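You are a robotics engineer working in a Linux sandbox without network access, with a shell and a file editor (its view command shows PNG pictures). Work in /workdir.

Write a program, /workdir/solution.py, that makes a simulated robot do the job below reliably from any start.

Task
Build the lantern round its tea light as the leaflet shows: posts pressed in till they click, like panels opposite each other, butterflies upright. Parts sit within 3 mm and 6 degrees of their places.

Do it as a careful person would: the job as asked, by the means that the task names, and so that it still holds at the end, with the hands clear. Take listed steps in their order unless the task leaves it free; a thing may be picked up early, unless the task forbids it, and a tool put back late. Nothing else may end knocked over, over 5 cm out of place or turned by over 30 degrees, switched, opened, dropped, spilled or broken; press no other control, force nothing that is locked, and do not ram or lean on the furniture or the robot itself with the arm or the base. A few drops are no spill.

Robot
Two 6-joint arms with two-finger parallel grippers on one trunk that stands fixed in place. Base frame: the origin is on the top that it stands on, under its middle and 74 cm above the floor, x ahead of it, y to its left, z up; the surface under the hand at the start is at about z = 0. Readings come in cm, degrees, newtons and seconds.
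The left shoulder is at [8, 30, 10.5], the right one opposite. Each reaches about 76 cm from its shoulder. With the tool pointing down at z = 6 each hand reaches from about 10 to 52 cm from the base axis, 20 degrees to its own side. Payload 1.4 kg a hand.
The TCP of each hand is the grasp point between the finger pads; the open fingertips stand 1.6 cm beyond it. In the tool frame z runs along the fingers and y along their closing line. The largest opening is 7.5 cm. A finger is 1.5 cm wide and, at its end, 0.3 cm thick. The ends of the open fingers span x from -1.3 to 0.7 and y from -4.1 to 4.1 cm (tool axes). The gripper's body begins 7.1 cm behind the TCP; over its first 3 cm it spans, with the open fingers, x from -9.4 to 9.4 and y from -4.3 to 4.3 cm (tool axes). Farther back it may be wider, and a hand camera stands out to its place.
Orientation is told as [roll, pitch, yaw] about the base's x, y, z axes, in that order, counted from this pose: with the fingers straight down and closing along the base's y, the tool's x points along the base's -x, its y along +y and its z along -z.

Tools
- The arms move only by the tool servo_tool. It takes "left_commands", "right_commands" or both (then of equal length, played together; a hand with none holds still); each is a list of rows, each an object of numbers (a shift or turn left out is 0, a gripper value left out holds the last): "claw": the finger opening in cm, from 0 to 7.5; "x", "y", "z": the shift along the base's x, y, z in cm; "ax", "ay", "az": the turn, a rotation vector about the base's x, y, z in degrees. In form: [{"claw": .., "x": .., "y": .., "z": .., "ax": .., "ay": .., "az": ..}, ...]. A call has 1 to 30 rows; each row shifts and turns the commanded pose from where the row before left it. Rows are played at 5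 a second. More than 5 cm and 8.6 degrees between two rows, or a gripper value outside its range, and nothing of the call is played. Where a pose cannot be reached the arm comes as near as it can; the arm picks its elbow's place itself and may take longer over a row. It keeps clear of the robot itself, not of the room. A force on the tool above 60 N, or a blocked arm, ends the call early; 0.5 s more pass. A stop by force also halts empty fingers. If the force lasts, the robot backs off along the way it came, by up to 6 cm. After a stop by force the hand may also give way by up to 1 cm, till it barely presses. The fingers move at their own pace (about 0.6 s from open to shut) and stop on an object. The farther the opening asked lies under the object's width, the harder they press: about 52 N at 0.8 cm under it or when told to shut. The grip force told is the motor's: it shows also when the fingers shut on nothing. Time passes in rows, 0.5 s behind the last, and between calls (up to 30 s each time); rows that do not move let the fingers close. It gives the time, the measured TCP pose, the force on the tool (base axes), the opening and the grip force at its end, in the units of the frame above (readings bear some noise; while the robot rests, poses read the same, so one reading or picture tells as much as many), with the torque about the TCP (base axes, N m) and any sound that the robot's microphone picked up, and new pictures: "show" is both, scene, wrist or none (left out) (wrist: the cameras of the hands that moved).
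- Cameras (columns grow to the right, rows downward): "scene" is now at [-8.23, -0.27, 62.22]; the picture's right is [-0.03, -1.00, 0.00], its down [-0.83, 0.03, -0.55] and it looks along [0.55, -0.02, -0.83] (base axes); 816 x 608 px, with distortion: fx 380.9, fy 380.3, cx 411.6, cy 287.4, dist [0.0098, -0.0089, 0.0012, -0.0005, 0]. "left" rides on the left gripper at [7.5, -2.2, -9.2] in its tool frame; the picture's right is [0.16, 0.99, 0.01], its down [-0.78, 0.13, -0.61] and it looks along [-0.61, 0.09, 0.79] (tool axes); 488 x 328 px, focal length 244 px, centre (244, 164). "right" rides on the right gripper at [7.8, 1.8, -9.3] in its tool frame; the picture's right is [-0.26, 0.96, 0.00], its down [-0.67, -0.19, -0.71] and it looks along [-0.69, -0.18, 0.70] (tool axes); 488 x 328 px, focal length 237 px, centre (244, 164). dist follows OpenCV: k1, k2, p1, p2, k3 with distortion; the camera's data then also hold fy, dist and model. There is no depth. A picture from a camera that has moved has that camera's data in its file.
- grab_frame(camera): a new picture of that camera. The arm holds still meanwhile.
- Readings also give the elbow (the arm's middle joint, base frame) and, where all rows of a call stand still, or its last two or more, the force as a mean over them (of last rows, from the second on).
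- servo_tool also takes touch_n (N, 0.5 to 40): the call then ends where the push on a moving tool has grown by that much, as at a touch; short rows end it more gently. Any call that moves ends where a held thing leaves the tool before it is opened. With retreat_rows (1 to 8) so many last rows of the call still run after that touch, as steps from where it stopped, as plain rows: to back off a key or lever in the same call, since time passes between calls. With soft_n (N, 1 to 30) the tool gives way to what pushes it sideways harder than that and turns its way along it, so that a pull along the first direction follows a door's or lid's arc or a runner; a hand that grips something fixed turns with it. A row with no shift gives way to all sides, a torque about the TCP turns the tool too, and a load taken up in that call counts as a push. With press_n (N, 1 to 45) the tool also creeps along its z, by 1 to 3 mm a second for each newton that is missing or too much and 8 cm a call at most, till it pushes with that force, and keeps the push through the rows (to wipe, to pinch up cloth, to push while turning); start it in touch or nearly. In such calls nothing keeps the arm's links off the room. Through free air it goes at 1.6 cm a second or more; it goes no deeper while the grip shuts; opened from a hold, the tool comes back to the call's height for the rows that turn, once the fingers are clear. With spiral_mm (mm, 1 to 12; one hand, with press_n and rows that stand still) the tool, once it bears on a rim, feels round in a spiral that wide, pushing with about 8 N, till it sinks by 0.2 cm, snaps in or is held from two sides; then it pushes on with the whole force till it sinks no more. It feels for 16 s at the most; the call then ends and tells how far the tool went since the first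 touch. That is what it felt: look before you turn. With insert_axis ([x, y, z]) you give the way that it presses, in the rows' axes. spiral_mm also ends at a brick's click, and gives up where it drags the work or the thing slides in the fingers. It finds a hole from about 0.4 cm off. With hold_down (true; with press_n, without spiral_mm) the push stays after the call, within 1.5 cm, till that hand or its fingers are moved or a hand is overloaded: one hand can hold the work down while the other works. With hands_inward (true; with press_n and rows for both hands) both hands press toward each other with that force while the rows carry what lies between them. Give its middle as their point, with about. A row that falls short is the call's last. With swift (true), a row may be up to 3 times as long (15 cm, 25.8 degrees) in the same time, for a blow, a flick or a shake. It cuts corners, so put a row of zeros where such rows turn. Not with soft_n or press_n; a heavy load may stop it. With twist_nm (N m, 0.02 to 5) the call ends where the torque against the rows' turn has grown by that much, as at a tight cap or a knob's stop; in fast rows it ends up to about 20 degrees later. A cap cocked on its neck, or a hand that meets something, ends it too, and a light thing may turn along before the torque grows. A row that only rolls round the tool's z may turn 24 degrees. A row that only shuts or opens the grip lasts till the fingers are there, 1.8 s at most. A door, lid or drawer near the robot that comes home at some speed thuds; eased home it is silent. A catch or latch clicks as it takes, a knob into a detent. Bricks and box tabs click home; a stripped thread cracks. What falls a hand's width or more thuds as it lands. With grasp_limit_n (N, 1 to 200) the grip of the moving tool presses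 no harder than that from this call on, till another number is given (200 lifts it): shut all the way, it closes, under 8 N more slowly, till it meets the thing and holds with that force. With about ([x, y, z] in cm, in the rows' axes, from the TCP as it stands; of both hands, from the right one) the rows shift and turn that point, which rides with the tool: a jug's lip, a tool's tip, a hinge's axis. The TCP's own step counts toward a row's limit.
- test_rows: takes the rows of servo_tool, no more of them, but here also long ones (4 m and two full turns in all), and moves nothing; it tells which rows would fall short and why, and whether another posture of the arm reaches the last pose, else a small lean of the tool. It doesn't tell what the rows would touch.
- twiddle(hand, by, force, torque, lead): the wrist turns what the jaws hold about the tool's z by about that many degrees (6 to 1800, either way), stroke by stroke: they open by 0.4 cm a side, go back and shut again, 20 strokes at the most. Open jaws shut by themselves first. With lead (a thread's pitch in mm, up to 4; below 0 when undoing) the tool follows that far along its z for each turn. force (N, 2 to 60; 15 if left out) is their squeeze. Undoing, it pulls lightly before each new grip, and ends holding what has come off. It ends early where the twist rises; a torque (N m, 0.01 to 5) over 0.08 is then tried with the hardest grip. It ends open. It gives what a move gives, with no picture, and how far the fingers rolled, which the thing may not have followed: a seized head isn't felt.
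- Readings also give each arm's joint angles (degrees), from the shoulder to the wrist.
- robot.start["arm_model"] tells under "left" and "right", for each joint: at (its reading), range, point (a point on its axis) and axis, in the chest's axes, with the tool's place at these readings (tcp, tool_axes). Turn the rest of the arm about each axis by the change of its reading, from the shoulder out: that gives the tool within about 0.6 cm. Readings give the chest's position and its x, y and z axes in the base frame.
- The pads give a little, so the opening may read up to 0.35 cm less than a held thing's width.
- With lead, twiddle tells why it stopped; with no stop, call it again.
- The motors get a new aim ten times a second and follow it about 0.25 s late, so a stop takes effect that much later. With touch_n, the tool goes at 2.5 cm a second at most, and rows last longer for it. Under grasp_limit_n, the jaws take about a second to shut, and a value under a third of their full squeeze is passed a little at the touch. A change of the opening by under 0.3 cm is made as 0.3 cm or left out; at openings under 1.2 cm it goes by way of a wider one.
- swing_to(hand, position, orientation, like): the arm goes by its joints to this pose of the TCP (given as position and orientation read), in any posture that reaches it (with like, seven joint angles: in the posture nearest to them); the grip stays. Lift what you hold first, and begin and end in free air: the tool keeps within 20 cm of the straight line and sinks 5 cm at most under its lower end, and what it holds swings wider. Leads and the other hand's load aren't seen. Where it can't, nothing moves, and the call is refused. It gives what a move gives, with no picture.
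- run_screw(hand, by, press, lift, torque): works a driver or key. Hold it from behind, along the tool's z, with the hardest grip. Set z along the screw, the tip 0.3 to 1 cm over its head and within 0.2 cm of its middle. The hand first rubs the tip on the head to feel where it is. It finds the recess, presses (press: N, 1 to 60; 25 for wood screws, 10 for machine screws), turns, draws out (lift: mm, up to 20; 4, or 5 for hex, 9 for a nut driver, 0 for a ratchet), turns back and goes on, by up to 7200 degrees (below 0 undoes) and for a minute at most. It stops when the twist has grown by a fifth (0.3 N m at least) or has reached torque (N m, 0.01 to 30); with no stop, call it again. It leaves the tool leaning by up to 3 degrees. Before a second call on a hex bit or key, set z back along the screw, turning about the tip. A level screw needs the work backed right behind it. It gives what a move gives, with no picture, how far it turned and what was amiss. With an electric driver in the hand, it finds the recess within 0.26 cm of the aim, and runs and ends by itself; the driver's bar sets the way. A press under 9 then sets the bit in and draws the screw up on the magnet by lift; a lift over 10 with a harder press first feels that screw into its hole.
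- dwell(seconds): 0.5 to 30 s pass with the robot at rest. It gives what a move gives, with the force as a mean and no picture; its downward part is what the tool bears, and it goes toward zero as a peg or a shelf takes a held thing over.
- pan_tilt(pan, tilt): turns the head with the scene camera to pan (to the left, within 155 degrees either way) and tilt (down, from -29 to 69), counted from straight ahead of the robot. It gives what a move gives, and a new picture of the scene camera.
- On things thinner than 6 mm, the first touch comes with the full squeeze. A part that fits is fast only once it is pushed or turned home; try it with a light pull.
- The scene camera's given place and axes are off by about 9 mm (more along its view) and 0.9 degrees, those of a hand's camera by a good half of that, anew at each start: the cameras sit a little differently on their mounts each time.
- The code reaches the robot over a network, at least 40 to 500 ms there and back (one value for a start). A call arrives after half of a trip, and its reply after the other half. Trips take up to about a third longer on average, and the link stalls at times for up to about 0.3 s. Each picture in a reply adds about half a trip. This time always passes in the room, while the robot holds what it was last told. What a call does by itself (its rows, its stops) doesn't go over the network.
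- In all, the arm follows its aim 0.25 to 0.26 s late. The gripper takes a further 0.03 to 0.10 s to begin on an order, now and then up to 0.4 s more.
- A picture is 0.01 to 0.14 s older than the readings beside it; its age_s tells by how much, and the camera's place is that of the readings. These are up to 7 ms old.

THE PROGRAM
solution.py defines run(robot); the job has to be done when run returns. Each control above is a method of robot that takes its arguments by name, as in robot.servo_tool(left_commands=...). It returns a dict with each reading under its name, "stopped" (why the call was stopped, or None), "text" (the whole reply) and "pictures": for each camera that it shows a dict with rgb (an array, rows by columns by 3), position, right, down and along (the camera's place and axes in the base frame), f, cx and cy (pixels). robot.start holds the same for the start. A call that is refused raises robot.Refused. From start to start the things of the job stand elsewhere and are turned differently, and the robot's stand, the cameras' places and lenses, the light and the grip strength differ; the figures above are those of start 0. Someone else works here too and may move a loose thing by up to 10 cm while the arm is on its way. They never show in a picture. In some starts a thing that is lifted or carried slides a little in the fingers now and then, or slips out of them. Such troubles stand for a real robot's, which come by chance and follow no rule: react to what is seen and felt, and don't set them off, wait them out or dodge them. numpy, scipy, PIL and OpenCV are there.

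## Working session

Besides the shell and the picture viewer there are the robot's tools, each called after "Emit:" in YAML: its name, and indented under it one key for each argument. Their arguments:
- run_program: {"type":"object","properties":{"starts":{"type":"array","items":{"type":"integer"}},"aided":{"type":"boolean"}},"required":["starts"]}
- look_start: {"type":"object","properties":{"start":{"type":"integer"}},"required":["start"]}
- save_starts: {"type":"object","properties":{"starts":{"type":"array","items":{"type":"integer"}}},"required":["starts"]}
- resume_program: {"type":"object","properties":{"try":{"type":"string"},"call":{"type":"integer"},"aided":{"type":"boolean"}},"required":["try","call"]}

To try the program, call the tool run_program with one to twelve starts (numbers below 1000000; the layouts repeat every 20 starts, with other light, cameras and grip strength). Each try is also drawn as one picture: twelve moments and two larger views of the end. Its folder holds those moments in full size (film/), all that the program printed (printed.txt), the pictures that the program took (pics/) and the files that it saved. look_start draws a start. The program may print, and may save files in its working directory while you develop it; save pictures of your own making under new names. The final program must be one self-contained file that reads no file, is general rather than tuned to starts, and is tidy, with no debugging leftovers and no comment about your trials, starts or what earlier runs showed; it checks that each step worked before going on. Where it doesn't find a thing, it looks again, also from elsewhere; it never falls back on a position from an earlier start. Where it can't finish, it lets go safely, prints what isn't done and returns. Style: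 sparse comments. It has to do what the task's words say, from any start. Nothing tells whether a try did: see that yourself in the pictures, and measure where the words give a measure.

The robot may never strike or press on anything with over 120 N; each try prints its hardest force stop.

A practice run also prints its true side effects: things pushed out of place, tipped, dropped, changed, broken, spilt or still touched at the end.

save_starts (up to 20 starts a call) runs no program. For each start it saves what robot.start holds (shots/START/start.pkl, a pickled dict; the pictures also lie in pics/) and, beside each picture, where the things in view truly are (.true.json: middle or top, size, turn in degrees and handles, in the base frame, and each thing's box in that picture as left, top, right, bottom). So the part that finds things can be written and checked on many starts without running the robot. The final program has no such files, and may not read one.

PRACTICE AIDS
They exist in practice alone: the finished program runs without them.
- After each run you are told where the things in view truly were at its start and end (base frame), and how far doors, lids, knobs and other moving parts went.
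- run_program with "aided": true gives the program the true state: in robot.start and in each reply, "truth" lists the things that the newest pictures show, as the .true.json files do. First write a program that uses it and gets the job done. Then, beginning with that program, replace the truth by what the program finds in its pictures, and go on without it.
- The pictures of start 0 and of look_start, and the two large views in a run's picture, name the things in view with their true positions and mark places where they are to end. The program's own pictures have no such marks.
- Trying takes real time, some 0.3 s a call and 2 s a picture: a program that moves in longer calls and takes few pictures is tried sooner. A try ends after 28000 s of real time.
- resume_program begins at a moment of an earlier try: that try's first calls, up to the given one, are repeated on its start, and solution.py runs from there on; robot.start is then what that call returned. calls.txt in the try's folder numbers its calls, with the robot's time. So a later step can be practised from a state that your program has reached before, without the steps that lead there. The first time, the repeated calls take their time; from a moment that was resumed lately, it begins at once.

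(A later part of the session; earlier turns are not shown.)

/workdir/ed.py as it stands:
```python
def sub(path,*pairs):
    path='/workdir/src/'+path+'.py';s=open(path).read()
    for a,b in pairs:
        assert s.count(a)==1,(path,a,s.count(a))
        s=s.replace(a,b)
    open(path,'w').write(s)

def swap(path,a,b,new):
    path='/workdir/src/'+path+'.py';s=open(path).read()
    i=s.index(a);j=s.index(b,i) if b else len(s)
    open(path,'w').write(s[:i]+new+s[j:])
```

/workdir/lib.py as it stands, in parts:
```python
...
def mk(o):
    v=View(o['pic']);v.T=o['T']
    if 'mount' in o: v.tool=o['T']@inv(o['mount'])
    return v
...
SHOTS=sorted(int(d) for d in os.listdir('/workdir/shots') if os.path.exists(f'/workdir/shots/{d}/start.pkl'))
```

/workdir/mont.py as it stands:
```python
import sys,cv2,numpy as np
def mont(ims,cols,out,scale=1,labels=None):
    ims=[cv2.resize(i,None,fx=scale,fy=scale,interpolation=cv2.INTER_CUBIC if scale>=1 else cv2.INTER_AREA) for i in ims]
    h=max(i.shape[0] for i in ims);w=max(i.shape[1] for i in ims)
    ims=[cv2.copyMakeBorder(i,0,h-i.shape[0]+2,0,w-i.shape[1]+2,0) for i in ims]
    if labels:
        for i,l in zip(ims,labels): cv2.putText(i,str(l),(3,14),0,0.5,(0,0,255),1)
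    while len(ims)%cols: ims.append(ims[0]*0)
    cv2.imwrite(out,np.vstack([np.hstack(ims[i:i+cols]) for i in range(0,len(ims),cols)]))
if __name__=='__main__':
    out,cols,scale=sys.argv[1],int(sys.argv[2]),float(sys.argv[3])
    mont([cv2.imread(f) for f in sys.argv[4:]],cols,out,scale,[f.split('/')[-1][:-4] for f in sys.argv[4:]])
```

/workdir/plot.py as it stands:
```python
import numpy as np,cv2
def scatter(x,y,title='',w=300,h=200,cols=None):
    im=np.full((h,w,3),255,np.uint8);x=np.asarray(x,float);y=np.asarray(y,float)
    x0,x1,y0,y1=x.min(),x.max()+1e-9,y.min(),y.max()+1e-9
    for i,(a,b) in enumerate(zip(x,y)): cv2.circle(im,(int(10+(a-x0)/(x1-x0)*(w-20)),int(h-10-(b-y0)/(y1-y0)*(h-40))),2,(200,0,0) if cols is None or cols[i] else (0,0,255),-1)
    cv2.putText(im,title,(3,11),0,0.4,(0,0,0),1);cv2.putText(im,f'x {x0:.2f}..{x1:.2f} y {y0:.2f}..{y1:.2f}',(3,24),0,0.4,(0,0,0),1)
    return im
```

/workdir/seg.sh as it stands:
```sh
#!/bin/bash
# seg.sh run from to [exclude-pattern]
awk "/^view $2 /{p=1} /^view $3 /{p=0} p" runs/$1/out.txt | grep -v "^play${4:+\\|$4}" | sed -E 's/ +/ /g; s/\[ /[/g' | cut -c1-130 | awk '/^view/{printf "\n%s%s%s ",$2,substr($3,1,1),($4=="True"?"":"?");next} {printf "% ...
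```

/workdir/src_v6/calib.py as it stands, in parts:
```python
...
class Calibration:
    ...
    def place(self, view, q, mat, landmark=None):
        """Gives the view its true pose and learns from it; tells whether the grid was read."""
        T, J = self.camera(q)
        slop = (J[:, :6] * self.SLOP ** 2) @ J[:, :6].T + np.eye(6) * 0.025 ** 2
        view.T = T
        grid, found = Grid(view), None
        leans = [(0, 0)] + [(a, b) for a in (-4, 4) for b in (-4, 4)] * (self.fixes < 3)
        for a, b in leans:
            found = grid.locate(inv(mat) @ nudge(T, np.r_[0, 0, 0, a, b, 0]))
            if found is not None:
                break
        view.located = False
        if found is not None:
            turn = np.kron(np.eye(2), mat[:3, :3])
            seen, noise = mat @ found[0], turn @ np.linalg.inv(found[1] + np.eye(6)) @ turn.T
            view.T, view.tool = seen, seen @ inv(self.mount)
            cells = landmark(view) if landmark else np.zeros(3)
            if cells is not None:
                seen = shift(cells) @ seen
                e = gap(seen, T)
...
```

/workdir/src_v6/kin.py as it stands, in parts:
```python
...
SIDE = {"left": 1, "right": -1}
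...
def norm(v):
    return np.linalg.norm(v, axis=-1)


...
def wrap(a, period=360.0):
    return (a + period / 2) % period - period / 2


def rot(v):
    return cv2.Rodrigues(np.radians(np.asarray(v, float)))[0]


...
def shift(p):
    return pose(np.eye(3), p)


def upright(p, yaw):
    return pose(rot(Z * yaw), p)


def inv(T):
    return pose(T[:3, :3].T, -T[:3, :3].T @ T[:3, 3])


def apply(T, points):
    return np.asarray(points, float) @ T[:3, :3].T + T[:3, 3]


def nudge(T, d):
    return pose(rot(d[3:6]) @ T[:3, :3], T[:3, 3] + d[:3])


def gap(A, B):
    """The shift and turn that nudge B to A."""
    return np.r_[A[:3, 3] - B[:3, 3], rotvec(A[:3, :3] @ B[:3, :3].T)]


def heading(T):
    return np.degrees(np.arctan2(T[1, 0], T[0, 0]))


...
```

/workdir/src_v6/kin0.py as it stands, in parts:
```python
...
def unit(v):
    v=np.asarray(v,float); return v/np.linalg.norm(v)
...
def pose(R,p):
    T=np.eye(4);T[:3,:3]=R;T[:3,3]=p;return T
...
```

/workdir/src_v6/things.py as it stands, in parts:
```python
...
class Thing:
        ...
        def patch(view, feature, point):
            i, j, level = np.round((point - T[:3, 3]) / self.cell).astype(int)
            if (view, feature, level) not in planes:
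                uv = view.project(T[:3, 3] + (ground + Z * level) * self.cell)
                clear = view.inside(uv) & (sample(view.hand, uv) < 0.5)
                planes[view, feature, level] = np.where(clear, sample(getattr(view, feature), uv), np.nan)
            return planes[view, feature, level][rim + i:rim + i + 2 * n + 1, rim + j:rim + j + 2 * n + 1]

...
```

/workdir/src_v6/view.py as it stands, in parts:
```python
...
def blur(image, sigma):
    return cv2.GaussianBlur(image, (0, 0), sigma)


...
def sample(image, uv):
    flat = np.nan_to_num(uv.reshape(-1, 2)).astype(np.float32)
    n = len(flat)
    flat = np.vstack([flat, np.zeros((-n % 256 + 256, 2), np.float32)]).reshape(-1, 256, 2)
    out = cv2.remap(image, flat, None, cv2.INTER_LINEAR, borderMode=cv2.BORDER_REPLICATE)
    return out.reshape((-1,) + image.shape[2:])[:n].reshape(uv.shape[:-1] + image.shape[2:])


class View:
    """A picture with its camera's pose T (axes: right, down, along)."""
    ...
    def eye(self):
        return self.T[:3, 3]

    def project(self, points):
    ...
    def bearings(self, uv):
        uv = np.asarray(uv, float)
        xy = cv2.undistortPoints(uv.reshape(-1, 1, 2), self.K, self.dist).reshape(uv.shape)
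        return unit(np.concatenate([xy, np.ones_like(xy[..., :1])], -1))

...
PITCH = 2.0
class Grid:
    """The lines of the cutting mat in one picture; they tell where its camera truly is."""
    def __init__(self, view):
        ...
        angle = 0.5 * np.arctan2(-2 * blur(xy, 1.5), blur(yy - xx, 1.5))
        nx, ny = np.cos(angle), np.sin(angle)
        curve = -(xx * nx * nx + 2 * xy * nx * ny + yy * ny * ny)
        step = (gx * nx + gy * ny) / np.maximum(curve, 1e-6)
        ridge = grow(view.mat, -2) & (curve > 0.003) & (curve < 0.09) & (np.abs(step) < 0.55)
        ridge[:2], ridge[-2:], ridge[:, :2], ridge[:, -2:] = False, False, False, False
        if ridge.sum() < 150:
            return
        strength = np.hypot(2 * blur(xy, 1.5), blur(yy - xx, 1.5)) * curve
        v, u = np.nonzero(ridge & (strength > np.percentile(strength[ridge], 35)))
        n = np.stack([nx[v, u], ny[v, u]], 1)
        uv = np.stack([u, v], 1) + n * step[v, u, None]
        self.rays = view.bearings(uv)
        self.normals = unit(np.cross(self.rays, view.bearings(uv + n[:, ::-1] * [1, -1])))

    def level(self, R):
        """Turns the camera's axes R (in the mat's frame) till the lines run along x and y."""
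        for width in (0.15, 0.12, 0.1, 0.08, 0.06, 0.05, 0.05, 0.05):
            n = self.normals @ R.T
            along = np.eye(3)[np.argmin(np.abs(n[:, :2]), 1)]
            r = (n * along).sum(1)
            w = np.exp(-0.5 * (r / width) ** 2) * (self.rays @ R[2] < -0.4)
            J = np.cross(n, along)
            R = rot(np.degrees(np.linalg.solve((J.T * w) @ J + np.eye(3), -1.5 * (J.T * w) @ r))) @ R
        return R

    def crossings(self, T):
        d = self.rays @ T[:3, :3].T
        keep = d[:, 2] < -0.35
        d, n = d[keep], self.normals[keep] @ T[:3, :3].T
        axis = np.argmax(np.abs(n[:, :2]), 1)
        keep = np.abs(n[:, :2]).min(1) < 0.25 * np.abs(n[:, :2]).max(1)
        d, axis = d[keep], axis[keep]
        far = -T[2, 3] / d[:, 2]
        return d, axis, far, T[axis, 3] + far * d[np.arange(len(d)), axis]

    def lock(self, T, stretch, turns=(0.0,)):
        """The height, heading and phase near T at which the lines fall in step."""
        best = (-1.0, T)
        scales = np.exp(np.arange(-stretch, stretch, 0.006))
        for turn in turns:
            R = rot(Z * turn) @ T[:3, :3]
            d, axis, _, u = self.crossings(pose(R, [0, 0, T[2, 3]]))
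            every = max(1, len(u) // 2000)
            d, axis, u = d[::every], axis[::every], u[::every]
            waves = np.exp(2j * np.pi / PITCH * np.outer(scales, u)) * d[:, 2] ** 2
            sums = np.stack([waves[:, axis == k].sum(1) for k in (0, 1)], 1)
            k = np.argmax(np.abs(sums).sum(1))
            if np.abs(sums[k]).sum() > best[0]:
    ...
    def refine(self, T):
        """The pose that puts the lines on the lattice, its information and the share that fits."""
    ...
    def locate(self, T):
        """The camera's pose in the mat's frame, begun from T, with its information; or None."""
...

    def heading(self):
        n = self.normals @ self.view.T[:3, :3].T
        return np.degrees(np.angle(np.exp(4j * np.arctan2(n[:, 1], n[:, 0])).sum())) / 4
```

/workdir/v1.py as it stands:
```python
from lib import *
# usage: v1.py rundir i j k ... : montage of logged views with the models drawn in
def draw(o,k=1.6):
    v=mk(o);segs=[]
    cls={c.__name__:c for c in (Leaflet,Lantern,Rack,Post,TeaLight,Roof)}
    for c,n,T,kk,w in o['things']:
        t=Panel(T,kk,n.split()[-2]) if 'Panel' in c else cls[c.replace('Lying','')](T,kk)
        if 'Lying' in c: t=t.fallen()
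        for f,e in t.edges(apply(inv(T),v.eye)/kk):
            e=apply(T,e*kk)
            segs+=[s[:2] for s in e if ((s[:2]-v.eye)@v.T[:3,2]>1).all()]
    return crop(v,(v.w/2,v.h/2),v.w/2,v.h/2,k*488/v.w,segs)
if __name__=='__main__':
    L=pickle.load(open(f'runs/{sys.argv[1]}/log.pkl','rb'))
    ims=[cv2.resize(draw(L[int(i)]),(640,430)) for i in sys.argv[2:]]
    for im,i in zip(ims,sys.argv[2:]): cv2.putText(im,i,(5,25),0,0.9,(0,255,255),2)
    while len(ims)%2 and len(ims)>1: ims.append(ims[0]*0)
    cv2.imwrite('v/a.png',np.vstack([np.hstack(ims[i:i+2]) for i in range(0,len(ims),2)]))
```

```bash
cd /workdir; for s in 2 14 1; do echo == $s; grep -v ^play runs/022_start$s/out.txt | grep -A70 "DROPPED post" | grep -E "^(view|cand|spot fallen|TROUBLE)" | head -42 | sed -E 's/ +/ /g' | cut -c1-140 | awk '/^view/{printf "\n%s%s ",$2,substr($3,1,1);next} {printf "%s; ",$0}'; done
```

```text
== 2
TROUBLE test drop; 
38l 
39l 
40l 
41l 
42s candidates fallen post [(0.46, 24.0, -5.0), (0.44, 26.0, 1.0), (0.43, 33.0, -18.0), (0.42, 29.0, 2.0)]; 
43s candidates fallen post [(0.46, 24.0, -5.0), (0.43, 33.0, -18.0), (0.43, 26.0, 1.0), (0.42, 29.0, 2.0)]; 
44r candidates fallen post [(0.49, 24.0, -5.0), (0.44, 34.0, -18.0), (0.43, 28.0, 2.0), (0.39, 30.0, -6.0)]; 
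45r candidates fallen post [(0.48, 24.0, -5.0), (0.37, 24.0, 0.0), (0.36, 29.0, -6.0), (0.32, 20.0, -23.0)]; 
46r candidates fallen post [(0.45, 34.0, -18.0), (0.36, 36.0, -17.0), (0.32, 38.0, -22.0), (0.31, 31.0, -6.0)]; 
47l candidates fallen post [(0.42, 24.0, 2.0), (0.36, 28.0, 2.0), (0.35, 24.0, -4.0), (0.32, 25.0, 8.0)]; 
48r candidates fallen post [(0.4, 28.0, 2.0), (0.33, 31.0, 0.0), (0.3, 35.0, -14.0), (0.3, 30.0, -5.0)]; 
49l candidates fallen post [(0.46, 25.0, 2.0), (0.37, 24.0, -4.0), (0.35, 29.0, -22.0), (0.34, 21.0, 14.0)]; 
50l candidates fallen post [(0.35, 31.0, 2.0), (0.33, 27.0, 3.0), (0.32, 36.0, -12.0), (0.32, 35.0, -16.0)]; TROUBLE the fallen post is not to be found; 
51l 
52l 
53l 
54l 
55l 
56l 
57l 
58l 
59l 
60l 
61s candidates fallen post [(0.44, 25.0, 2.0), (0.44, 33.0, -18.0), (0.37, 28.0, 36.0), (0.37, 24.0, -4.0)]; 
62s == 14
TROUBLE test drop; 
29r 
30r 
31l 
32l 
33l 
34l 
35l 
36l 
37s candidates fallen post [(0.48, 22.0, -9.0), (0.4, 34.0, -22.0), (0.37, 22.0, -22.0), (0.36, 27.0, -12.0)]; 
38s candidates fallen post [(0.47, 22.0, -9.0), (0.45, 26.0, -4.0), (0.4, 34.0, -22.0), (0.4, 31.0, -7.0)]; 
39r candidates fallen post [(0.47, 22.0, -9.0), (0.44, 35.0, -21.0), (0.44, 31.0, -8.0), (0.42, 27.0, -12.0)]; 
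40r candidates fallen post [(0.5, 22.0, -10.0), (0.42, 22.0, -24.0), (0.38, 15.0, 2.0), (0.37, 26.0, -13.0)]; 
41r candidates fallen post [(0.45, 34.0, -22.0), (0.36, 30.0, -26.0), (0.35, 38.0, -22.0), (0.32, 31.0, -8.0)]; 
42l candidates fallen post [(0.47, 22.0, -8.0), (0.46, 26.0, -4.0), (0.43, 30.0, -6.0), (0.41, 39.0, -16.0)]; 
43r candidates fallen post [(0.39, 31.0, -7.0), (0.37, 39.0, -17.0), (0.32, 28.0, -2.0), (0.32, 37.0, -15.0)]; 
44l candidates fallen post [(0.39, 34.0, -16.0), (0.35, 39.0, -14.0), (0.3, 34.0, -21.0), (0.27, 44.0, -31.0)]; 
45l candidates fallen post [(0.47, 31.0, -6.0), (0.4, 40.0, -16.0), (0.31, 36.0, -16.0), (0.3, 32.0, -9.0)]; TROUBLE the fallen post is not to be found; 
46l 
47l 
48l 
49l 
50l 
51l 
52l 
53l 
54l 
55l == 1
TROUBLE test drop; 
38r 
39r 
40l 
41s candidates base [(0.44, 20.0, -10.0), (0.28, 22.0, -27.0), (0.23, 9.0, 10.0), (0.23, 15.0, 26.0)]; 
42s candidates base [(0.76, 20.0, -10.0), (0.24, 22.0, -27.0)]; 
43l 
44s candidates base [(0.42, 20.0, -10.0), (0.23, 22.0, -27.0), (0.23, 14.0, -9.0), (0.23, 9.0, 9.0)]; 
45s candidates base [(0.76, 20.0, -10.0), (0.26, 22.0, -26.0), (0.23, 9.0, 10.0)]; 
46l 
47s candidates base [(0.71, 20.0, -10.0), (0.25, 22.0, -26.0), (0.25, 9.0, 9.0), (0.22, 26.0, -20.0)]; 
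48l 
49s candidates base [(0.45, 20.0, -10.0), (0.24, 22.0, -27.0), (0.23, 17.0, -9.0), (0.23, 14.0, -8.0)]; 
50s candidates base [(0.76, 20.0, -10.0), (0.25, 22.0, -26.0), (0.23, 27.0, -13.0)]; 
51l 
52s candidates base [(0.38, 20.0, -10.0), (0.25, 22.0, -26.0), (0.25, 18.0, -10.0)]; 
53s candidates base [(0.76, 20.0, -10.0), (0.26, 22.0, -25.0), (0.24, 9.0, 10.0)]; 
54l 
55l 
56l TROUBLE the left camera does not find the base; 
57l 
58l 
59l 
60l 
61l 
62l 
63l 
64l 
65l 
```

```bash
cd /workdir; ./seg.sh 022_start1 39 58 | cut -c1-220; python3 v1.py 022_start1 40 43 46 54; cp v/a.png v/b.png; python3 v1.py 022_start2 44 47; cp v/a.png v/c.png; python3 v1.py 022_start14 39 42; python3 -c "
import cv2,numpy as np
cv2.imwrite('v/a.png',np.vstack([cv2.imread('v/b.png'),cv2.imread('v/c.png'),cv2.imread('v/a.png')]))"
```

```text
39r spot post 0.31 0.33 9 [0.82 1.33 0. -0. -0. 72.58]; 
40l? 
41s candidates base [(0.44, 20.0, -10.0), (0.28, 22.0, -27.0), (0.23, 9.0, 10.0), (0.23, 15.0, 26.0)]; lantern 0.67 86 1.0; 
42s candidates base [(0.76, 20.0, -10.0), (0.24, 22.0, -27.0)]; lantern 0.97 125 1.0; 
43l? 
44s candidates base [(0.42, 20.0, -10.0), (0.23, 22.0, -27.0), (0.23, 14.0, -9.0), (0.23, 9.0, 9.0)]; lantern 0.65 84 1.0; 
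45s candidates base [(0.76, 20.0, -10.0), (0.26, 22.0, -26.0), (0.23, 9.0, 10.0)]; lantern 0.97 125 1.0; 
46l? 
47s candidates base [(0.71, 20.0, -10.0), (0.25, 22.0, -26.0), (0.25, 9.0, 9.0), (0.22, 26.0, -20.0)]; lantern 0.85 110 1.0; 
48l? 
49s candidates base [(0.45, 20.0, -10.0), (0.24, 22.0, -27.0), (0.23, 17.0, -9.0), (0.23, 14.0, -8.0)]; lantern 0.67 87 1.0; 
50s candidates base [(0.76, 20.0, -10.0), (0.25, 22.0, -26.0), (0.23, 27.0, -13.0)]; lantern 0.97 125 1.0; 
51l? 
52s candidates base [(0.38, 20.0, -10.0), (0.25, 22.0, -26.0), (0.25, 18.0, -10.0)]; lantern 0.57 73 1.0; 
53s candidates base [(0.76, 20.0, -10.0), (0.26, 22.0, -25.0), (0.24, 9.0, 10.0)]; lantern 0.97 125 1.0; landmark [-0. -0. -0.] 0.93 196; 
54l landmark [0.02 0. -0. ] 0.88 181; 
55l landmark [-0. 0.01 -0. ] 0.91 187; 
56l TROUBLE the left camera does not find the base; landmark [0. 0. -0.] 0.92 189; 
57l 
```

View /workdir/v/a.png

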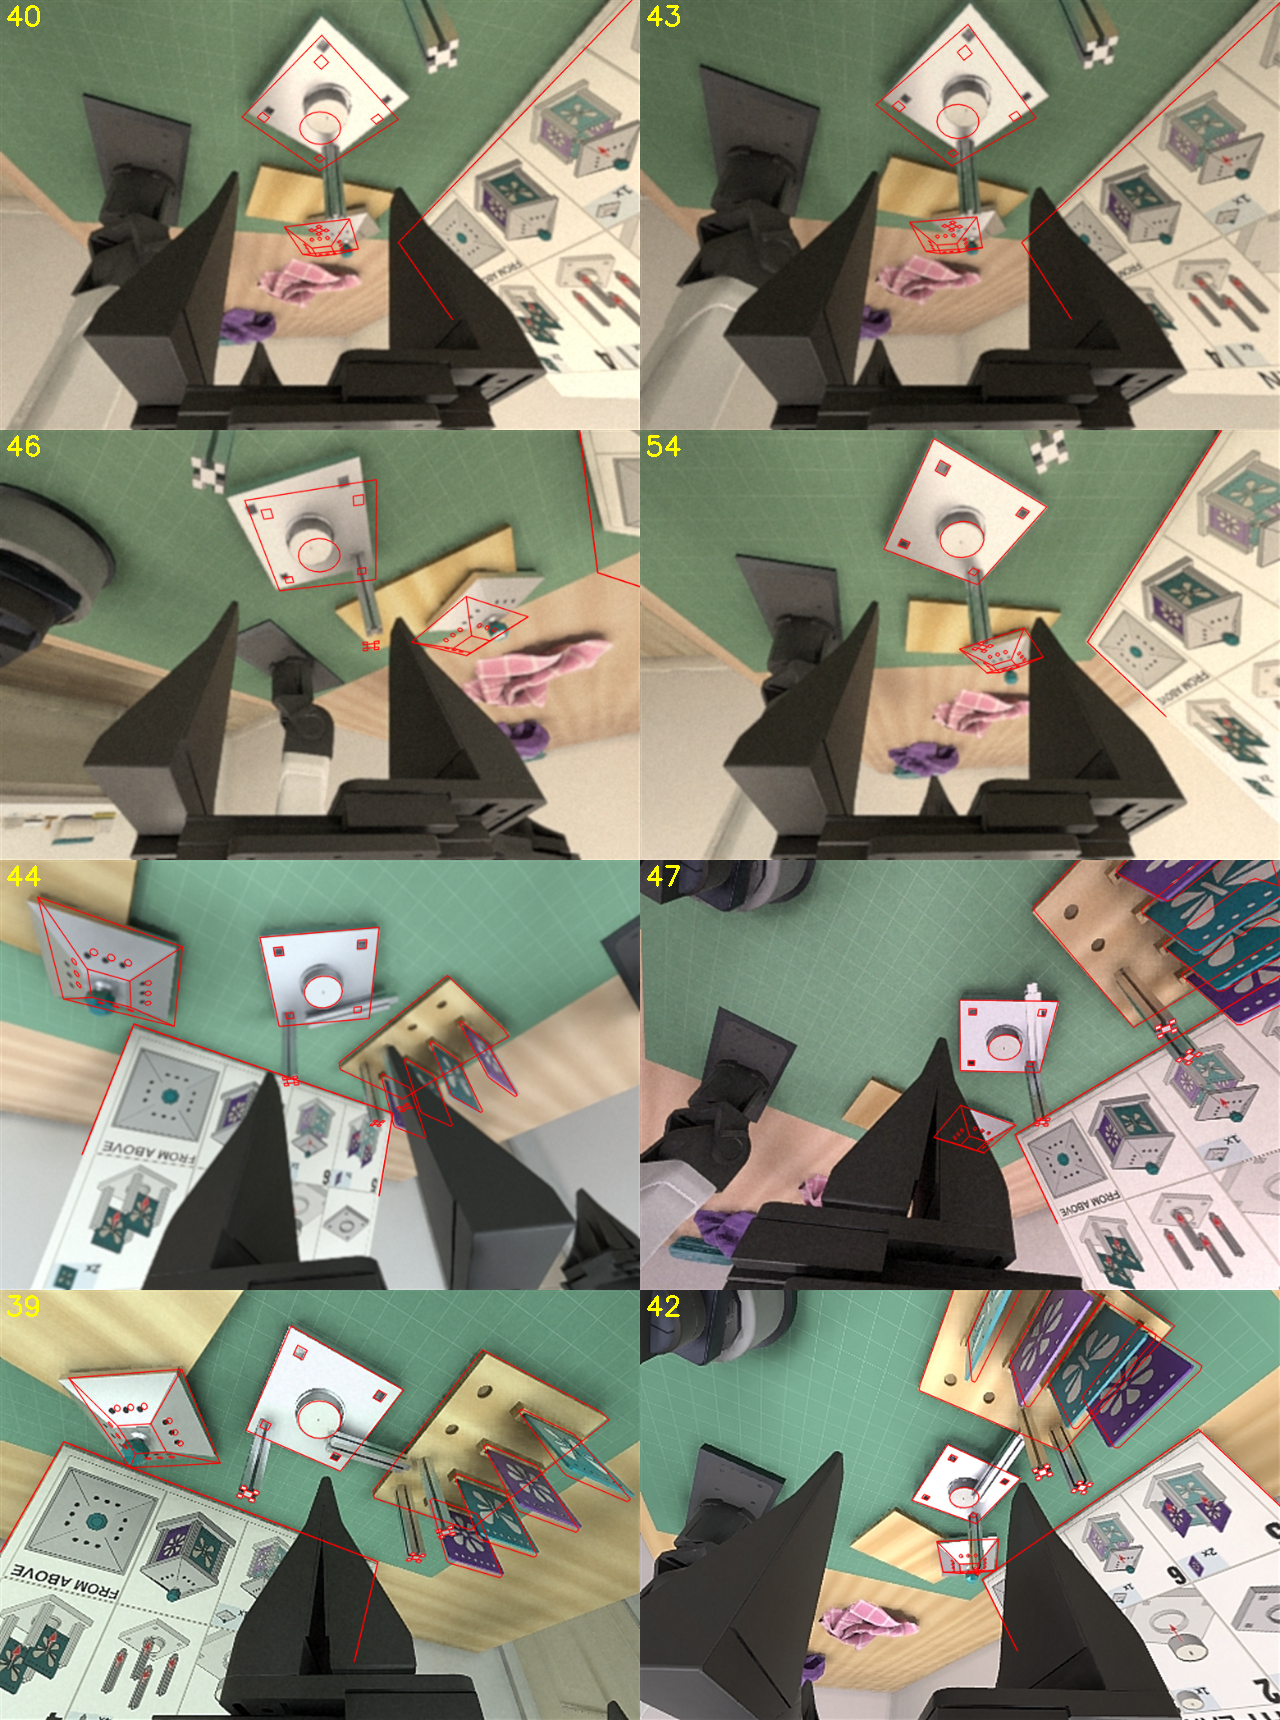

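```bash
cd /workdir; cat lib.py | head -40; cat > t44.py <<'E'
from lib import *
L=pickle.load(open('runs/022_start1/log.pkl','rb'))
v0=View(L[0]['pic']);g=Grid(v0);mat=upright([0,0,0],g.heading());print(g.heading())
ims=[]
for i in (40,43,46,48,51,54,55):
    v=mk(L[i]);g=Grid(v)
    T=v.T
    print(i,v.mat_tint,len(g.rays),v.mat.mean())
    for a,b in [(0,0)]+[(a,b) for a in (-4,4) for b in (-4,4)]:
        S=inv(mat)@nudge(T,np.r_[0,0,0,a,b,0])
        f=g.refine(g.lock(S,0.04))
        lv=pose(g.level(S[:3,:3]),S[:3,3])
        o=g.refine(g.refine(g.lock(lv,0.16,(-1.2,-0.6,0,0.6,1.2)))[0])
        print('   ',round(f[2],2),gap(mat@lv,T)[3:],round(o[2],2),gap(mat@o[0],T))
        if i>46: break
    im=v.rgb[...,::-1].copy();uv=v.project(apply(v.T,g.rays*10)).round().astype(int);im[uv[:,1],uv[:,0]]=(0,0,255);ims.append(im)
cv2.imwrite('v/a.png',np.vstack([np.hstack([ims[0],ims[2]]),np.hstack([ims[3],ims[5]])]))
E
python3 t44.py
```

```text
exec(''.join(open(f'/workdir/src/{n}.py').read() for n in ('kin','view','calib','fit','things','arm','job','dev')))
import pickle,time,json,glob,os,sys
from mont import mont
from plot import scatter
np.set_printoptions(linewidth=200,suppress=True,precision=2)
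def mk(o):
    v=View(o['pic']);v.T=o['T']
    if 'mount' in o: v.tool=o['T']@inv(o['mount'])
    return v
def crop(v,c,hw,hh,k,segs=(),pts=(),gain=1.0,cols=None):
    M=np.array([[k,0,(hw-c[0])*k],[0,k,(hh-c[1])*k]],float)
    im=cv2.warpAffine(np.clip(v.rgb[...,::-1]*gain,0,255).astype(np.uint8),M,(int(2*hw*k),int(2*hh*k)),flags=cv2.INTER_CUBIC)
    f=lambda uv:tuple(np.clip((M@np.r_[uv,1])*16,-1e6,1e6).astype(int).tolist())
    for s in segs:
        a,b=v.project(np.array(s));cv2.line(im,f(a),f(b),(0,0,255),1,cv2.LINE_AA,4)
    for p in pts: cv2.circle(im,f(p),16,(0,255,255),-1,cv2.LINE_AA,4)
    return im
def scene(s):
    st=pickle.load(open(f'/workdir/shots/{s}/start.pkl','rb'));v=View(st['pictures']['scene']);g=Grid(v);M=upright([0,0,0],g.heading());v.T=M@g.locate(inv(M)@v.T)[0]
    return v,json.load(open(f'/workdir/shots/{s}/pics/000_scene.true.json'))['things']
SHOTS=sorted(int(d) for d in os.listdir('/workdir/shots') if os.path.exists(f'/workdir/shots/{d}/start.pkl'))
11.262866902810455
40 [0.16 0.26] 5771 0.2886345461815274
    0.05 [  1.4  -12.08  -1.16] 0.07 [ -0.19   1.36   1.5    0.08 -11.49  -1.63]
    0.07 [ -4.46 -15.55   0.23] 0.07 [  1.78   0.19   0.84  -4.42 -14.32  -2.17]
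    0.05 [ -2.05 -10.23  -1.07] 0.18 [ 2.46 -0.18 -0.03 -2.5  -7.8  -3.99]
    0.07 [  6.63 -13.93  -1.2 ] 0.06 [  0.44   1.01   3.22   6.62 -12.02  -0.41]
    0.04 [ 7.85 -8.01 -2.34] 0.05 [-1.23  0.25  3.05  6.19 -8.61 -2.9 ]
43 [0.16 0.26] 5339 0.2697483506597361
    0.09 [-3.3  -8.99 -2.07] 0.19 [ 0.58 -0.53 -0.35 -2.85 -7.46 -4.35]
    0.03 [-10.06 -12.77  -0.45] 0.13 [ 2.18 -0.95 -1.47 -6.16 -9.43 -3.96]
    0.02 [ -8.   -10.01  -1.11] 0.24 [ 1.42 -2.23 -1.51 -4.73 -6.55 -4.47]
    0.06 [ 1.55 -9.78 -2.18] 0.07 [ 2.02  1.03  0.89  0.07 -7.89 -5.01]
    0.06 [ 1.99 -6.77 -2.71] 0.14 [ 1.27  0.14  0.81  0.68 -4.79 -4.76]
46 [0.16 0.26] 5784 0.30362854858056776
    0.06 [-8.09 10.32 -5.45] 0.05 [-0.9   0.69 -1.99 -9.61  8.69 -4.53]
    0.03 [-8.71  7.59 -5.61] 0.06 [-1.65  0.57 -1.8  -9.63  6.29 -4.97]
    0.02 [-9.9  11.85 -5.31] 0.04 [-0.69  0.78 -2.07 -9.82  9.21 -4.56]
    0.03 [-6.86  8.48 -5.54] 0.05 [ 0.38  0.13 -1.32 -6.86  7.33 -4.04]
    0.02 [-7.41 12.91 -5.28] 0.06 [-1.96 -0.59 -0.08 -5.96 10.71 -4.67]
48 [0.16 0.26] 6065 0.3016668332666933
    0.04 [  6.14 -13.27  -0.56] 0.05 [  0.77  -0.78   2.96   6.25 -12.69   0.54]
51 [0.16 0.26] 6376 0.30752698920431826
    0.03 [ 8.25 16.07 -8.68] 0.04 [-0.19 -0.32  3.23  8.42 14.29 -8.82]
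54 [0.16 0.26] 5874 0.2921581367453019
    0.64 [3.32 2.59 0.21] 0.64 [-2.38  1.65 -0.   -0.   -0.    0.28]
55 [0.16 0.26] 5852 0.3003173730507797
    0.6 [-2.45 11.5  -3.01] 0.1 [-2.03 -0.84  1.97 -2.55  9.27 -0.02]
```

View /workdir/v/a.png

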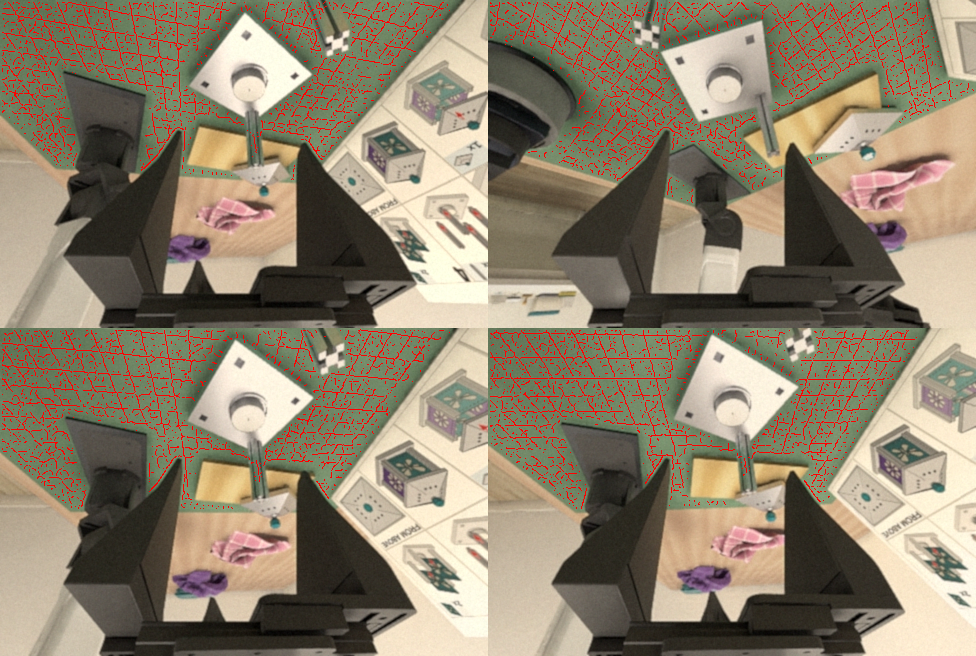

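```bash
cd /workdir; nproc; cat > t45.py <<'E'
from lib import *
from multiprocessing import Pool
cv2.setNumThreads(1)
# robustness of the first lock: perturb true poses of the first located views of each arm
def job(d):
    L=pickle.load(open(d+'/log.pkl','rb'))
    v0=View(L[0]['pic']);mat=upright([0,0,0],Grid(v0).heading())
    rng=np.random.default_rng(1);out=[]
    for hand in SIDE:
        vs=[o for o in L if o.get('hand')==hand and o['located']][:4];ok=[];sh=[]
        for o in vs:
            v=mk(o);g=Grid(v);f=g.locate(inv(mat)@v.T)
            if f is None: sh.append(0);continue
            T=f[0];sh.append(f[2])
            for k in range(2):
                S=nudge(T,np.r_[rng.normal(0,1.0,3),unit(rng.normal(size=3))*rng.uniform(3,8)])
                for a,b in [(0,0)]+[(a,b) for a in (-4,4) for b in (-4,4)]:
                    r=g.locate(nudge(S,np.r_[0,0,0,a,b,0]))
                    if r is not None: break
                ok.append(0 if r is None else 1 if norm(gap(r[0],T)[2:])<0.6 else -1)
        if vs: out.append((d[5:],hand,np.mean(sh),ok))
    return out
if __name__=='__main__':
    R=sum(Pool(4).map(job,sorted(glob.glob('runs/02[02]_*'))),[])
    a=np.concatenate([r[3] for r in R]);print('ok',(a==1).mean(),'none',(a==0).mean(),'wrong',(a==-1).mean(),'share',np.percentile([r[2] for r in R],[0,10,50,100]))
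    for r in sorted(R,key=lambda r:np.mean(np.array(r[3])==1))[:6]: print(r)
E
time OMP_NUM_THREADS=1 python3 t45.py
```

```text
2
ok 0.7894736842105263 none 0.19407894736842105 wrong 0.01644736842105263 share [0.57 0.64 0.79 0.83]
('020_start63', 'left', np.float64(0.7993734400951225), [1, 0, -1, 1, 0, 1, 0, 0])
('022_start1', 'left', np.float64(0.5989615086836366), [1, 1, 0, 1, 0, 0, 0, 0])
('022_start12', 'right', np.float64(0.804928133480449), [0, -1, 0, 0, 1, 1, 1, 1])
('020_start64', 'right', np.float64(0.8207333898786496), [0, 1, 0, 0, 1, 1, 1, 1])
('020_start66', 'right', np.float64(0.8156571147807525), [0, 1, 0, 0, 1, 1, 1, 1])
('020_start68', 'right', np.float64(0.701243554701761), [1, 1, 1, 1, 0, 0, 0, 1])
real	0m23.452s
user	0m42.568s
sys	0m1.643s
```

```bash
cd /workdir; cat > e2.py <<'E'
from ed import *
swap('view','        strength = np.hypot(2 * blur(xy, 1.5)','    def heading(self):','''        strength = np.hypot(2 * blur(xy, 1.5), blur(yy - xx, 1.5)) * curve
        v, u = np.nonzero(ridge & (strength > np.percentile(strength[ridge], 35)))
        n = np.stack([nx[v, u], ny[v, u]], 1)
        uv = np.stack([u, v], 1) + n * step[v, u, None]
        along = n[:, ::-1] * [1, -1]
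        bends = sample(np.dstack([xx, 2 * xy, yy]), uv + np.multiply.outer([-7, -4, 4, 7], along)).mean(0)
        lasting = -(bends * n[:, [0, 0, 1]] * n[:, [0, 1, 1]]).sum(1) > 0.3 * curve[v, u]
        rays = view.bearings(uv[lasting])
        normals = unit(np.cross(rays, view.bearings((uv + along)[lasting])))
        crowd = (rays[::10] @ rays.T > 0.985).sum(1) * (rays[::10] @ view.T[2, :3]) ** 4
        order = np.argsort(-rays @ rays[10 * np.argmax(crowd)])
        self.rays, self.normals = rays[order], normals[order]

    def crossings(self, T, within):
        """Where the lines' points lie on the mat, within so many degrees of its plainest patch."""
        d, n = self.rays @ T[:3, :3].T, np.abs(self.normals @ T[:2, :3].T)
        keep = (d[:, 2] < -0.35) & (n.min(1) < 0.25 * n.max(1)) & (self.rays @ self.rays[0] > np.cos(np.radians(within)))
        d, axis = d[keep], np.argmax(n[keep], 1)
        far = -T[2, 3] / d[:, 2]
        return d, axis, far, T[axis, 3] + far * d[np.arange(len(d)), axis]

    def lock(self, T, stretch, turns=(0.0,), within=180):
        """The height, heading and phase near T at which the lines fall in step."""
        best = (-1.0, T)
        scales = np.exp(np.arange(-stretch, stretch, 0.006))
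        for turn in turns:
            R = rot(Z * turn) @ T[:3, :3]
            d, axis, _, u = self.crossings(pose(R, [0, 0, T[2, 3]]), within)
            every = max(1, len(u) // 2000)
            d, axis, u = d[::every], axis[::every], u[::every]
            waves = np.exp(2j * np.pi / PITCH * np.outer(scales, u)) * d[:, 2] ** 2
            sums = np.stack([waves[:, axis == k].sum(1) for k in (0, 1)], 1)
            k = np.argmax(np.abs(sums).sum(1))
            if np.abs(sums[k]).sum() > best[0]:
                xy = T[:2, 3] + wrap(-np.angle(sums[k]) * PITCH / (2 * np.pi) - T[:2, 3], PITCH)
                best = (np.abs(sums[k]).sum(), pose(R, np.r_[xy, T[2, 3] * scales[k]]))
        return best[1]

    def refine(self, T, within=180):
        """The pose that puts the lines on the lattice, its information and the share that fits."""
        for width in (2.5, 2.0, 1.5, 1.2, 1.0, 0.8, 0.6, 0.5, 0.5):
            d, axis, far, u = self.crossings(T, within)
            m = np.eye(3)[axis]
            m[:, 2] = -d[np.arange(len(d)), axis] / d[:, 2]
            pixels = self.view.f / (far * norm(m))
            r = wrap(u, PITCH) * pixels
            J = np.hstack([m, np.radians(far[:, None] * np.cross(d, m))]) * pixels[:, None]
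            w = np.exp(-0.5 * (r / np.minimum(width, 0.17 * PITCH * pixels)) ** 2) * (PITCH * pixels > 5)
            H = (J.T * w) @ J
            T = nudge(T, np.linalg.solve(H + np.eye(6), -(J.T * w) @ r))
        wide = PITCH * pixels > 5
        hits = (np.abs(r) < 0.6) - 1.2 / (PITCH * pixels)
        share = min(hits[wide & (axis == k)].sum() / ((wide & (axis == k)).sum() + 60) for k in (0, 1))
        return T, H, share

    def locate(self, T):
        """The camera's pose in the mat's frame, begun from T, with its information; or None."""
        if len(self.rays) < 100:
            return None
        found = self.refine(self.lock(T, 0.04))
        if found[2] < 0.6:
            other = [self.lock(T, 0.16, range(-10, 11, 2), 10)]
            for within in (10, 14, 20, 30, 180):
                other = self.refine(other[0], within)
            found = max(found, other, key=lambda f: f[2])
        found[0][:2, 3] = T[:2, 3] + wrap(found[0][:2, 3] - T[:2, 3], PITCH)
        return found if found[2] > 0.45 else None

''')
E
python3 e2.py; sed -i 's/for a,b in \[(0,0)\]+\[(a,b) for a in (-4,4) for b in (-4,4)\]:/for a,b in [(0,0)]:/' t45.py; time OMP_NUM_THREADS=1 python3 t45.py
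```

```text
ok 1.0 none 0.0 wrong 0.0 share [0.68 0.72 0.8  0.83]
('020_start60', 'left', np.float64(0.7499448422088449), [1, 1, 1, 1, 1, 1, 1, 1])
('020_start60', 'right', np.float64(0.8250903534391886), [1, 1, 1, 1, 1, 1, 1, 1])
('020_start61', 'left', np.float64(0.8116563529497935), [1, 1, 1, 1, 1, 1, 1, 1])
('020_start61', 'right', np.float64(0.7990116045119553), [1, 1, 1, 1, 1, 1, 1, 1])
('020_start62', 'left', np.float64(0.8252072637822431), [1, 1, 1, 1, 1, 1, 1, 1])
('020_start62', 'right', np.float64(0.7214838134158095), [1, 1, 1, 1, 1, 1, 1, 1])
real	0m9.787s
user	0m17.687s
sys	0m0.872s
```

```bash
cd /workdir; cat > e2.py <<'E'
from ed import *
sub('view',('''        rays = view.bearings(uv[lasting])
''','''        if lasting.sum() < 100:
            return
        rays = view.bearings(uv[lasting])
'''),('if len(self.rays) < 100:','if not len(self.rays):'))
swap('calib','        grid, found = Grid(view), None','        view.located = False','''        found = Grid(view).locate(inv(mat) @ T)
''')
E
python3 e2.py; cat > t46.py <<'E'
from lib import *
from multiprocessing import Pool
cv2.setNumThreads(1)
ns={};exec(open('src_v6/kin.py').read()+open('src_v6/view.py').read(),ns);Old=ns['Grid']
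def job(d):
    L=pickle.load(open(d+'/log.pkl','rb'))
    v0=View(L[0]['pic']);h=Old(v0).heading();mat=upright([0,0,0],h)
    # mat frame as in the run
    f=Old(v0).locate(inv(mat)@L[0]['T']);mat=L[0]['T']@inv(f[0])
    out=[]
    for i,o in enumerate(L):
        if 'hand' not in o or i%2: continue
        v=mk(o);a=Old(v).locate(inv(mat)@v.T);b=Grid(v).locate(inv(mat)@v.T)
        tip=inv(o['mount'])@shift([0,0,5])
        e=lambda f:[np.nan]*4 if f is None else [f[2],*gap(mat@f[0]@tip,v.T@tip)[:3]]
        out.append([int(d.split('start')[1]),i,o['located'],*e(a),*e(b)])
    return out
if __name__=='__main__':
    R=np.array(sum(Pool(2).map(job,sorted(glob.glob('runs/020_*'))+['runs/022_start1','runs/022_start12']),[]))
    print(len(R),'old none',np.isnan(R[:,3]).sum(),'new none',np.isnan(R[:,7]).sum(),'unlocated',(R[:,2]==0).sum())
    print('share',np.nanpercentile(R[:,3],[0,1,5,50]),np.nanpercentile(R[:,7],[0,1,5,50]))
    print('old',np.nanpercentile(10*np.abs(R[:,4:7]),[50,95,99,100],axis=0).T);print('new',np.nanpercentile(10*np.abs(R[:,8:]),[50,95,99,100],axis=0).T)
    print(R[np.isnan(R[:,7])|(norm(R[:,8:])>0.15)][:25])
    print([round(float(wrap(Grid(v).heading()-Old(v).heading(),90)),1) for v in [View(pickle.load(open(f'shots/{s}/start.pkl','rb'))['pictures']['scene']) for s in SHOTS]])
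    r=[]
    for s in SHOTS:
        v=View(pickle.load(open(f'shots/{s}/start.pkl','rb'))['pictures']['scene']);g=Grid(v);M=upright([0,0,0],g.heading());a=g.locate(inv(M)@v.T);b=Old(v).locate(inv(M)@v.T)
        r.append([a[2],b[2],*np.abs(gap(a[0],b[0]))])
    print(np.percentile(r,[0,10,50,90,100],axis=0))
E
time OMP_NUM_THREADS=1 python3 t46.py
```

```text
811 old none 5 new none 3 unlocated 6
share [0.38 0.47 0.57 0.76] [0.47 0.58 0.65 0.78]
old [[ 0.07  0.54  0.99 13.25]
 [ 0.04  0.39  0.76 13.77]
 [ 0.09  0.41  0.57  0.83]]
new [[ 0.07  0.54  1.06 10.43]
 [ 0.04  0.43  0.82  9.88]
 [ 0.1   0.42  0.69  4.77]]
[[61.   62.    1.    0.68 -0.11  0.15 -0.07  0.69 -0.12  0.17 -0.08]
 [68.    4.    0.     nan   nan   nan   nan  0.76  1.04  0.99  0.18]
 [68.   78.    1.    0.39  0.08 -0.11 -0.01   nan   nan   nan   nan]
 [68.   86.    0.    0.39  1.32  0.21 -0.08   nan   nan   nan   nan]
 [68.   94.    1.    0.38 -0.54 -1.38 -0.04   nan   nan   nan   nan]
 [71.   80.    1.    0.54 -0.13  0.15 -0.02  0.54 -0.11  0.14 -0.03]
 [ 1.    4.    0.     nan   nan   nan   nan  0.66  0.26  0.02  0.48]
 [ 1.   40.    0.     nan   nan   nan   nan  0.68 -0.25 -0.9   0.04]
 [ 1.   46.    0.     nan   nan   nan   nan  0.64 -0.48  0.73  0.01]
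 [ 1.   48.    0.     nan   nan   nan   nan  0.67 -0.26 -0.94  0.03]]
[0.0, 1.2, -0.2, 0.5, -0.7, 0.1, -0.6, 0.2, 0.7, 0.2, 0.1, 0.8, 1.2, 0.3, 0.7, 0.5, 0.3, -0.4, 0.7, -0.1, 0.7, 0.4, 0.6, -0.6, 0.9, -0.6, 0.5, 0.6, -0.7, -0.7, 0.6, 0.9, 1.0, 0.4, 0.3, -0.3, -0.7, -0.6, 0.7, 0.3, -0.5, 0.4, -0.1, -0.1, -0.6, 0.3, 0.9, -0.5, -1.1, 0.3, 1.3, 0.5, 0.8, 1.0, 0.0, -1.0]
[[0.59 0.51 0.   0.   0.   0.   0.   0.  ]
 [0.67 0.6  0.   0.   0.   0.   0.   0.  ]
 [0.8  0.78 0.01 0.01 0.   0.01 0.01 0.  ]
 [0.83 0.82 0.02 0.03 0.01 0.03 0.02 0.01]
 [0.85 0.84 0.03 1.99 0.02 0.08 0.03 0.02]]
real	0m43.815s
user	0m59.411s
sys	0m1.702s
```

```bash
cd /workdir; cat > t47.py <<'E'
from lib import *
L=pickle.load(open('runs/020_start68/log.pkl','rb'))
ims=[]
for i in (78,86,94,4):
    v=mk(L[i]);g=Grid(v);print(v.mat_tint,len(g.rays))
    im=v.rgb[...,::-1].copy();uv=v.project(apply(v.T,g.rays*10)).round().astype(int);im[uv[:,1],uv[:,0]]=(0,0,255);ims.append(im)
cv2.imwrite('v/a.png',np.vstack([np.hstack(ims[:2]),np.hstack(ims[2:])]))
E
python3 t47.py
```

```text
[0.22 0.31] 256
[0.22 0.31] 161
[0.22 0.31] 242
[0.22 0.29] 2280
```

View /workdir/v/a.png

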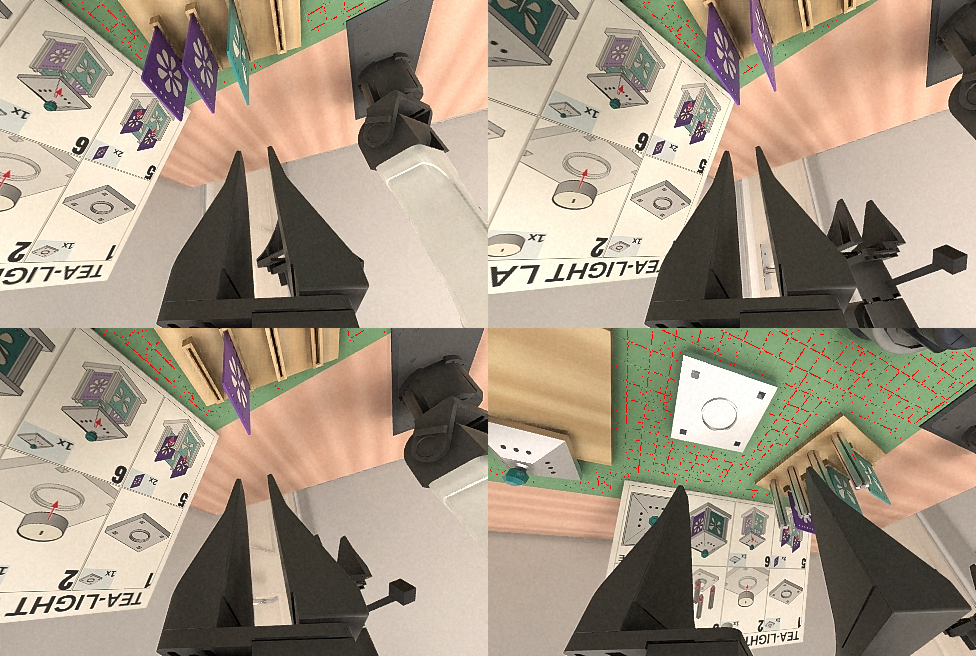

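```bash
cd /workdir; for s in 7 12; do grep -v ^play runs/022_start$s/out.txt | grep -B9 -m1 "cannot be picked" | cut -c1-140; done
```

```text
candidates fallen teal panel [(0.8, 28.0, 1.0), (0.44, 30.0, 3.0), (0.42, 25.0, 3.0), (0.41, 4.0, 36.0)]
view 109 left True 924.7
spot fallen teal panel 0.81 0.93 207 [  0.04  -0.03   0.03   0.72   1.52 179.11]
view 110 left True 930.0
spot fallen teal panel 0.74 0.91 193 [ 0.03 -0.06 -0.15  0.04 -0.91  0.46]
stereo 0.92 0.52 [-0.01  0.06  0.1 ] [-0.01  0.05  0.11  0.1   0.53 -0.33]
view 111 left True 935.6
spot fallen teal panel 0.79 0.92 205 [-0.02 -0.01  0.04  0.22  0.39  0.  ]
stereo 0.91 0.55 [ 0.03 -0.   -0.05] [ 0.02  0.   -0.05 -0.02 -0.44  0.05]
TROUBLE the fallen teal panel lies where it cannot be picked up
candidates fallen purple panel [(0.57, 30.0, 7.0), (0.37, 25.0, 6.0), (0.33, 31.0, 2.0), (0.33, 6.0, -22.0)]
view 165 left True 1482.8
spot fallen purple panel 0.56 0.7 114 [ -1.02  -1.09   1.03  18.18 -57.6   -1.46]
view 166 left True 1488.4
spot fallen purple panel 0.49 0.68 43 [  1.22   0.13   0.19  20.85 125.87  47.5 ]
stereo 0.48 0.35 [ 0.48 -0.79 -2.59] [ 0.24 -0.79 -2.53  5.49  2.82 -2.94]
view 167 left True 1493.8
spot fallen purple panel 0.5 0.83 63 [ -1.12   0.19  -0.04 -44.3   27.6   39.26]
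stereo 0.62 0.4 [ 0.7   0.02 -1.41] [ 0.19  0.05 -0.36 -1.03  0.92 -2.2 ]
TROUBLE the fallen purple panel lies where it cannot be picked up
```

```bash
cd /workdir; python3 v1.py 022_start7 111 108; cp v/a.png v/b.png; python3 v1.py 022_start12 165 164; python3 -c "
import cv2,numpy as np
cv2.imwrite('v/a.png',np.vstack([cv2.imread('v/b.png'),cv2.imread('v/a.png')]))"
```

```text
(no output)
```

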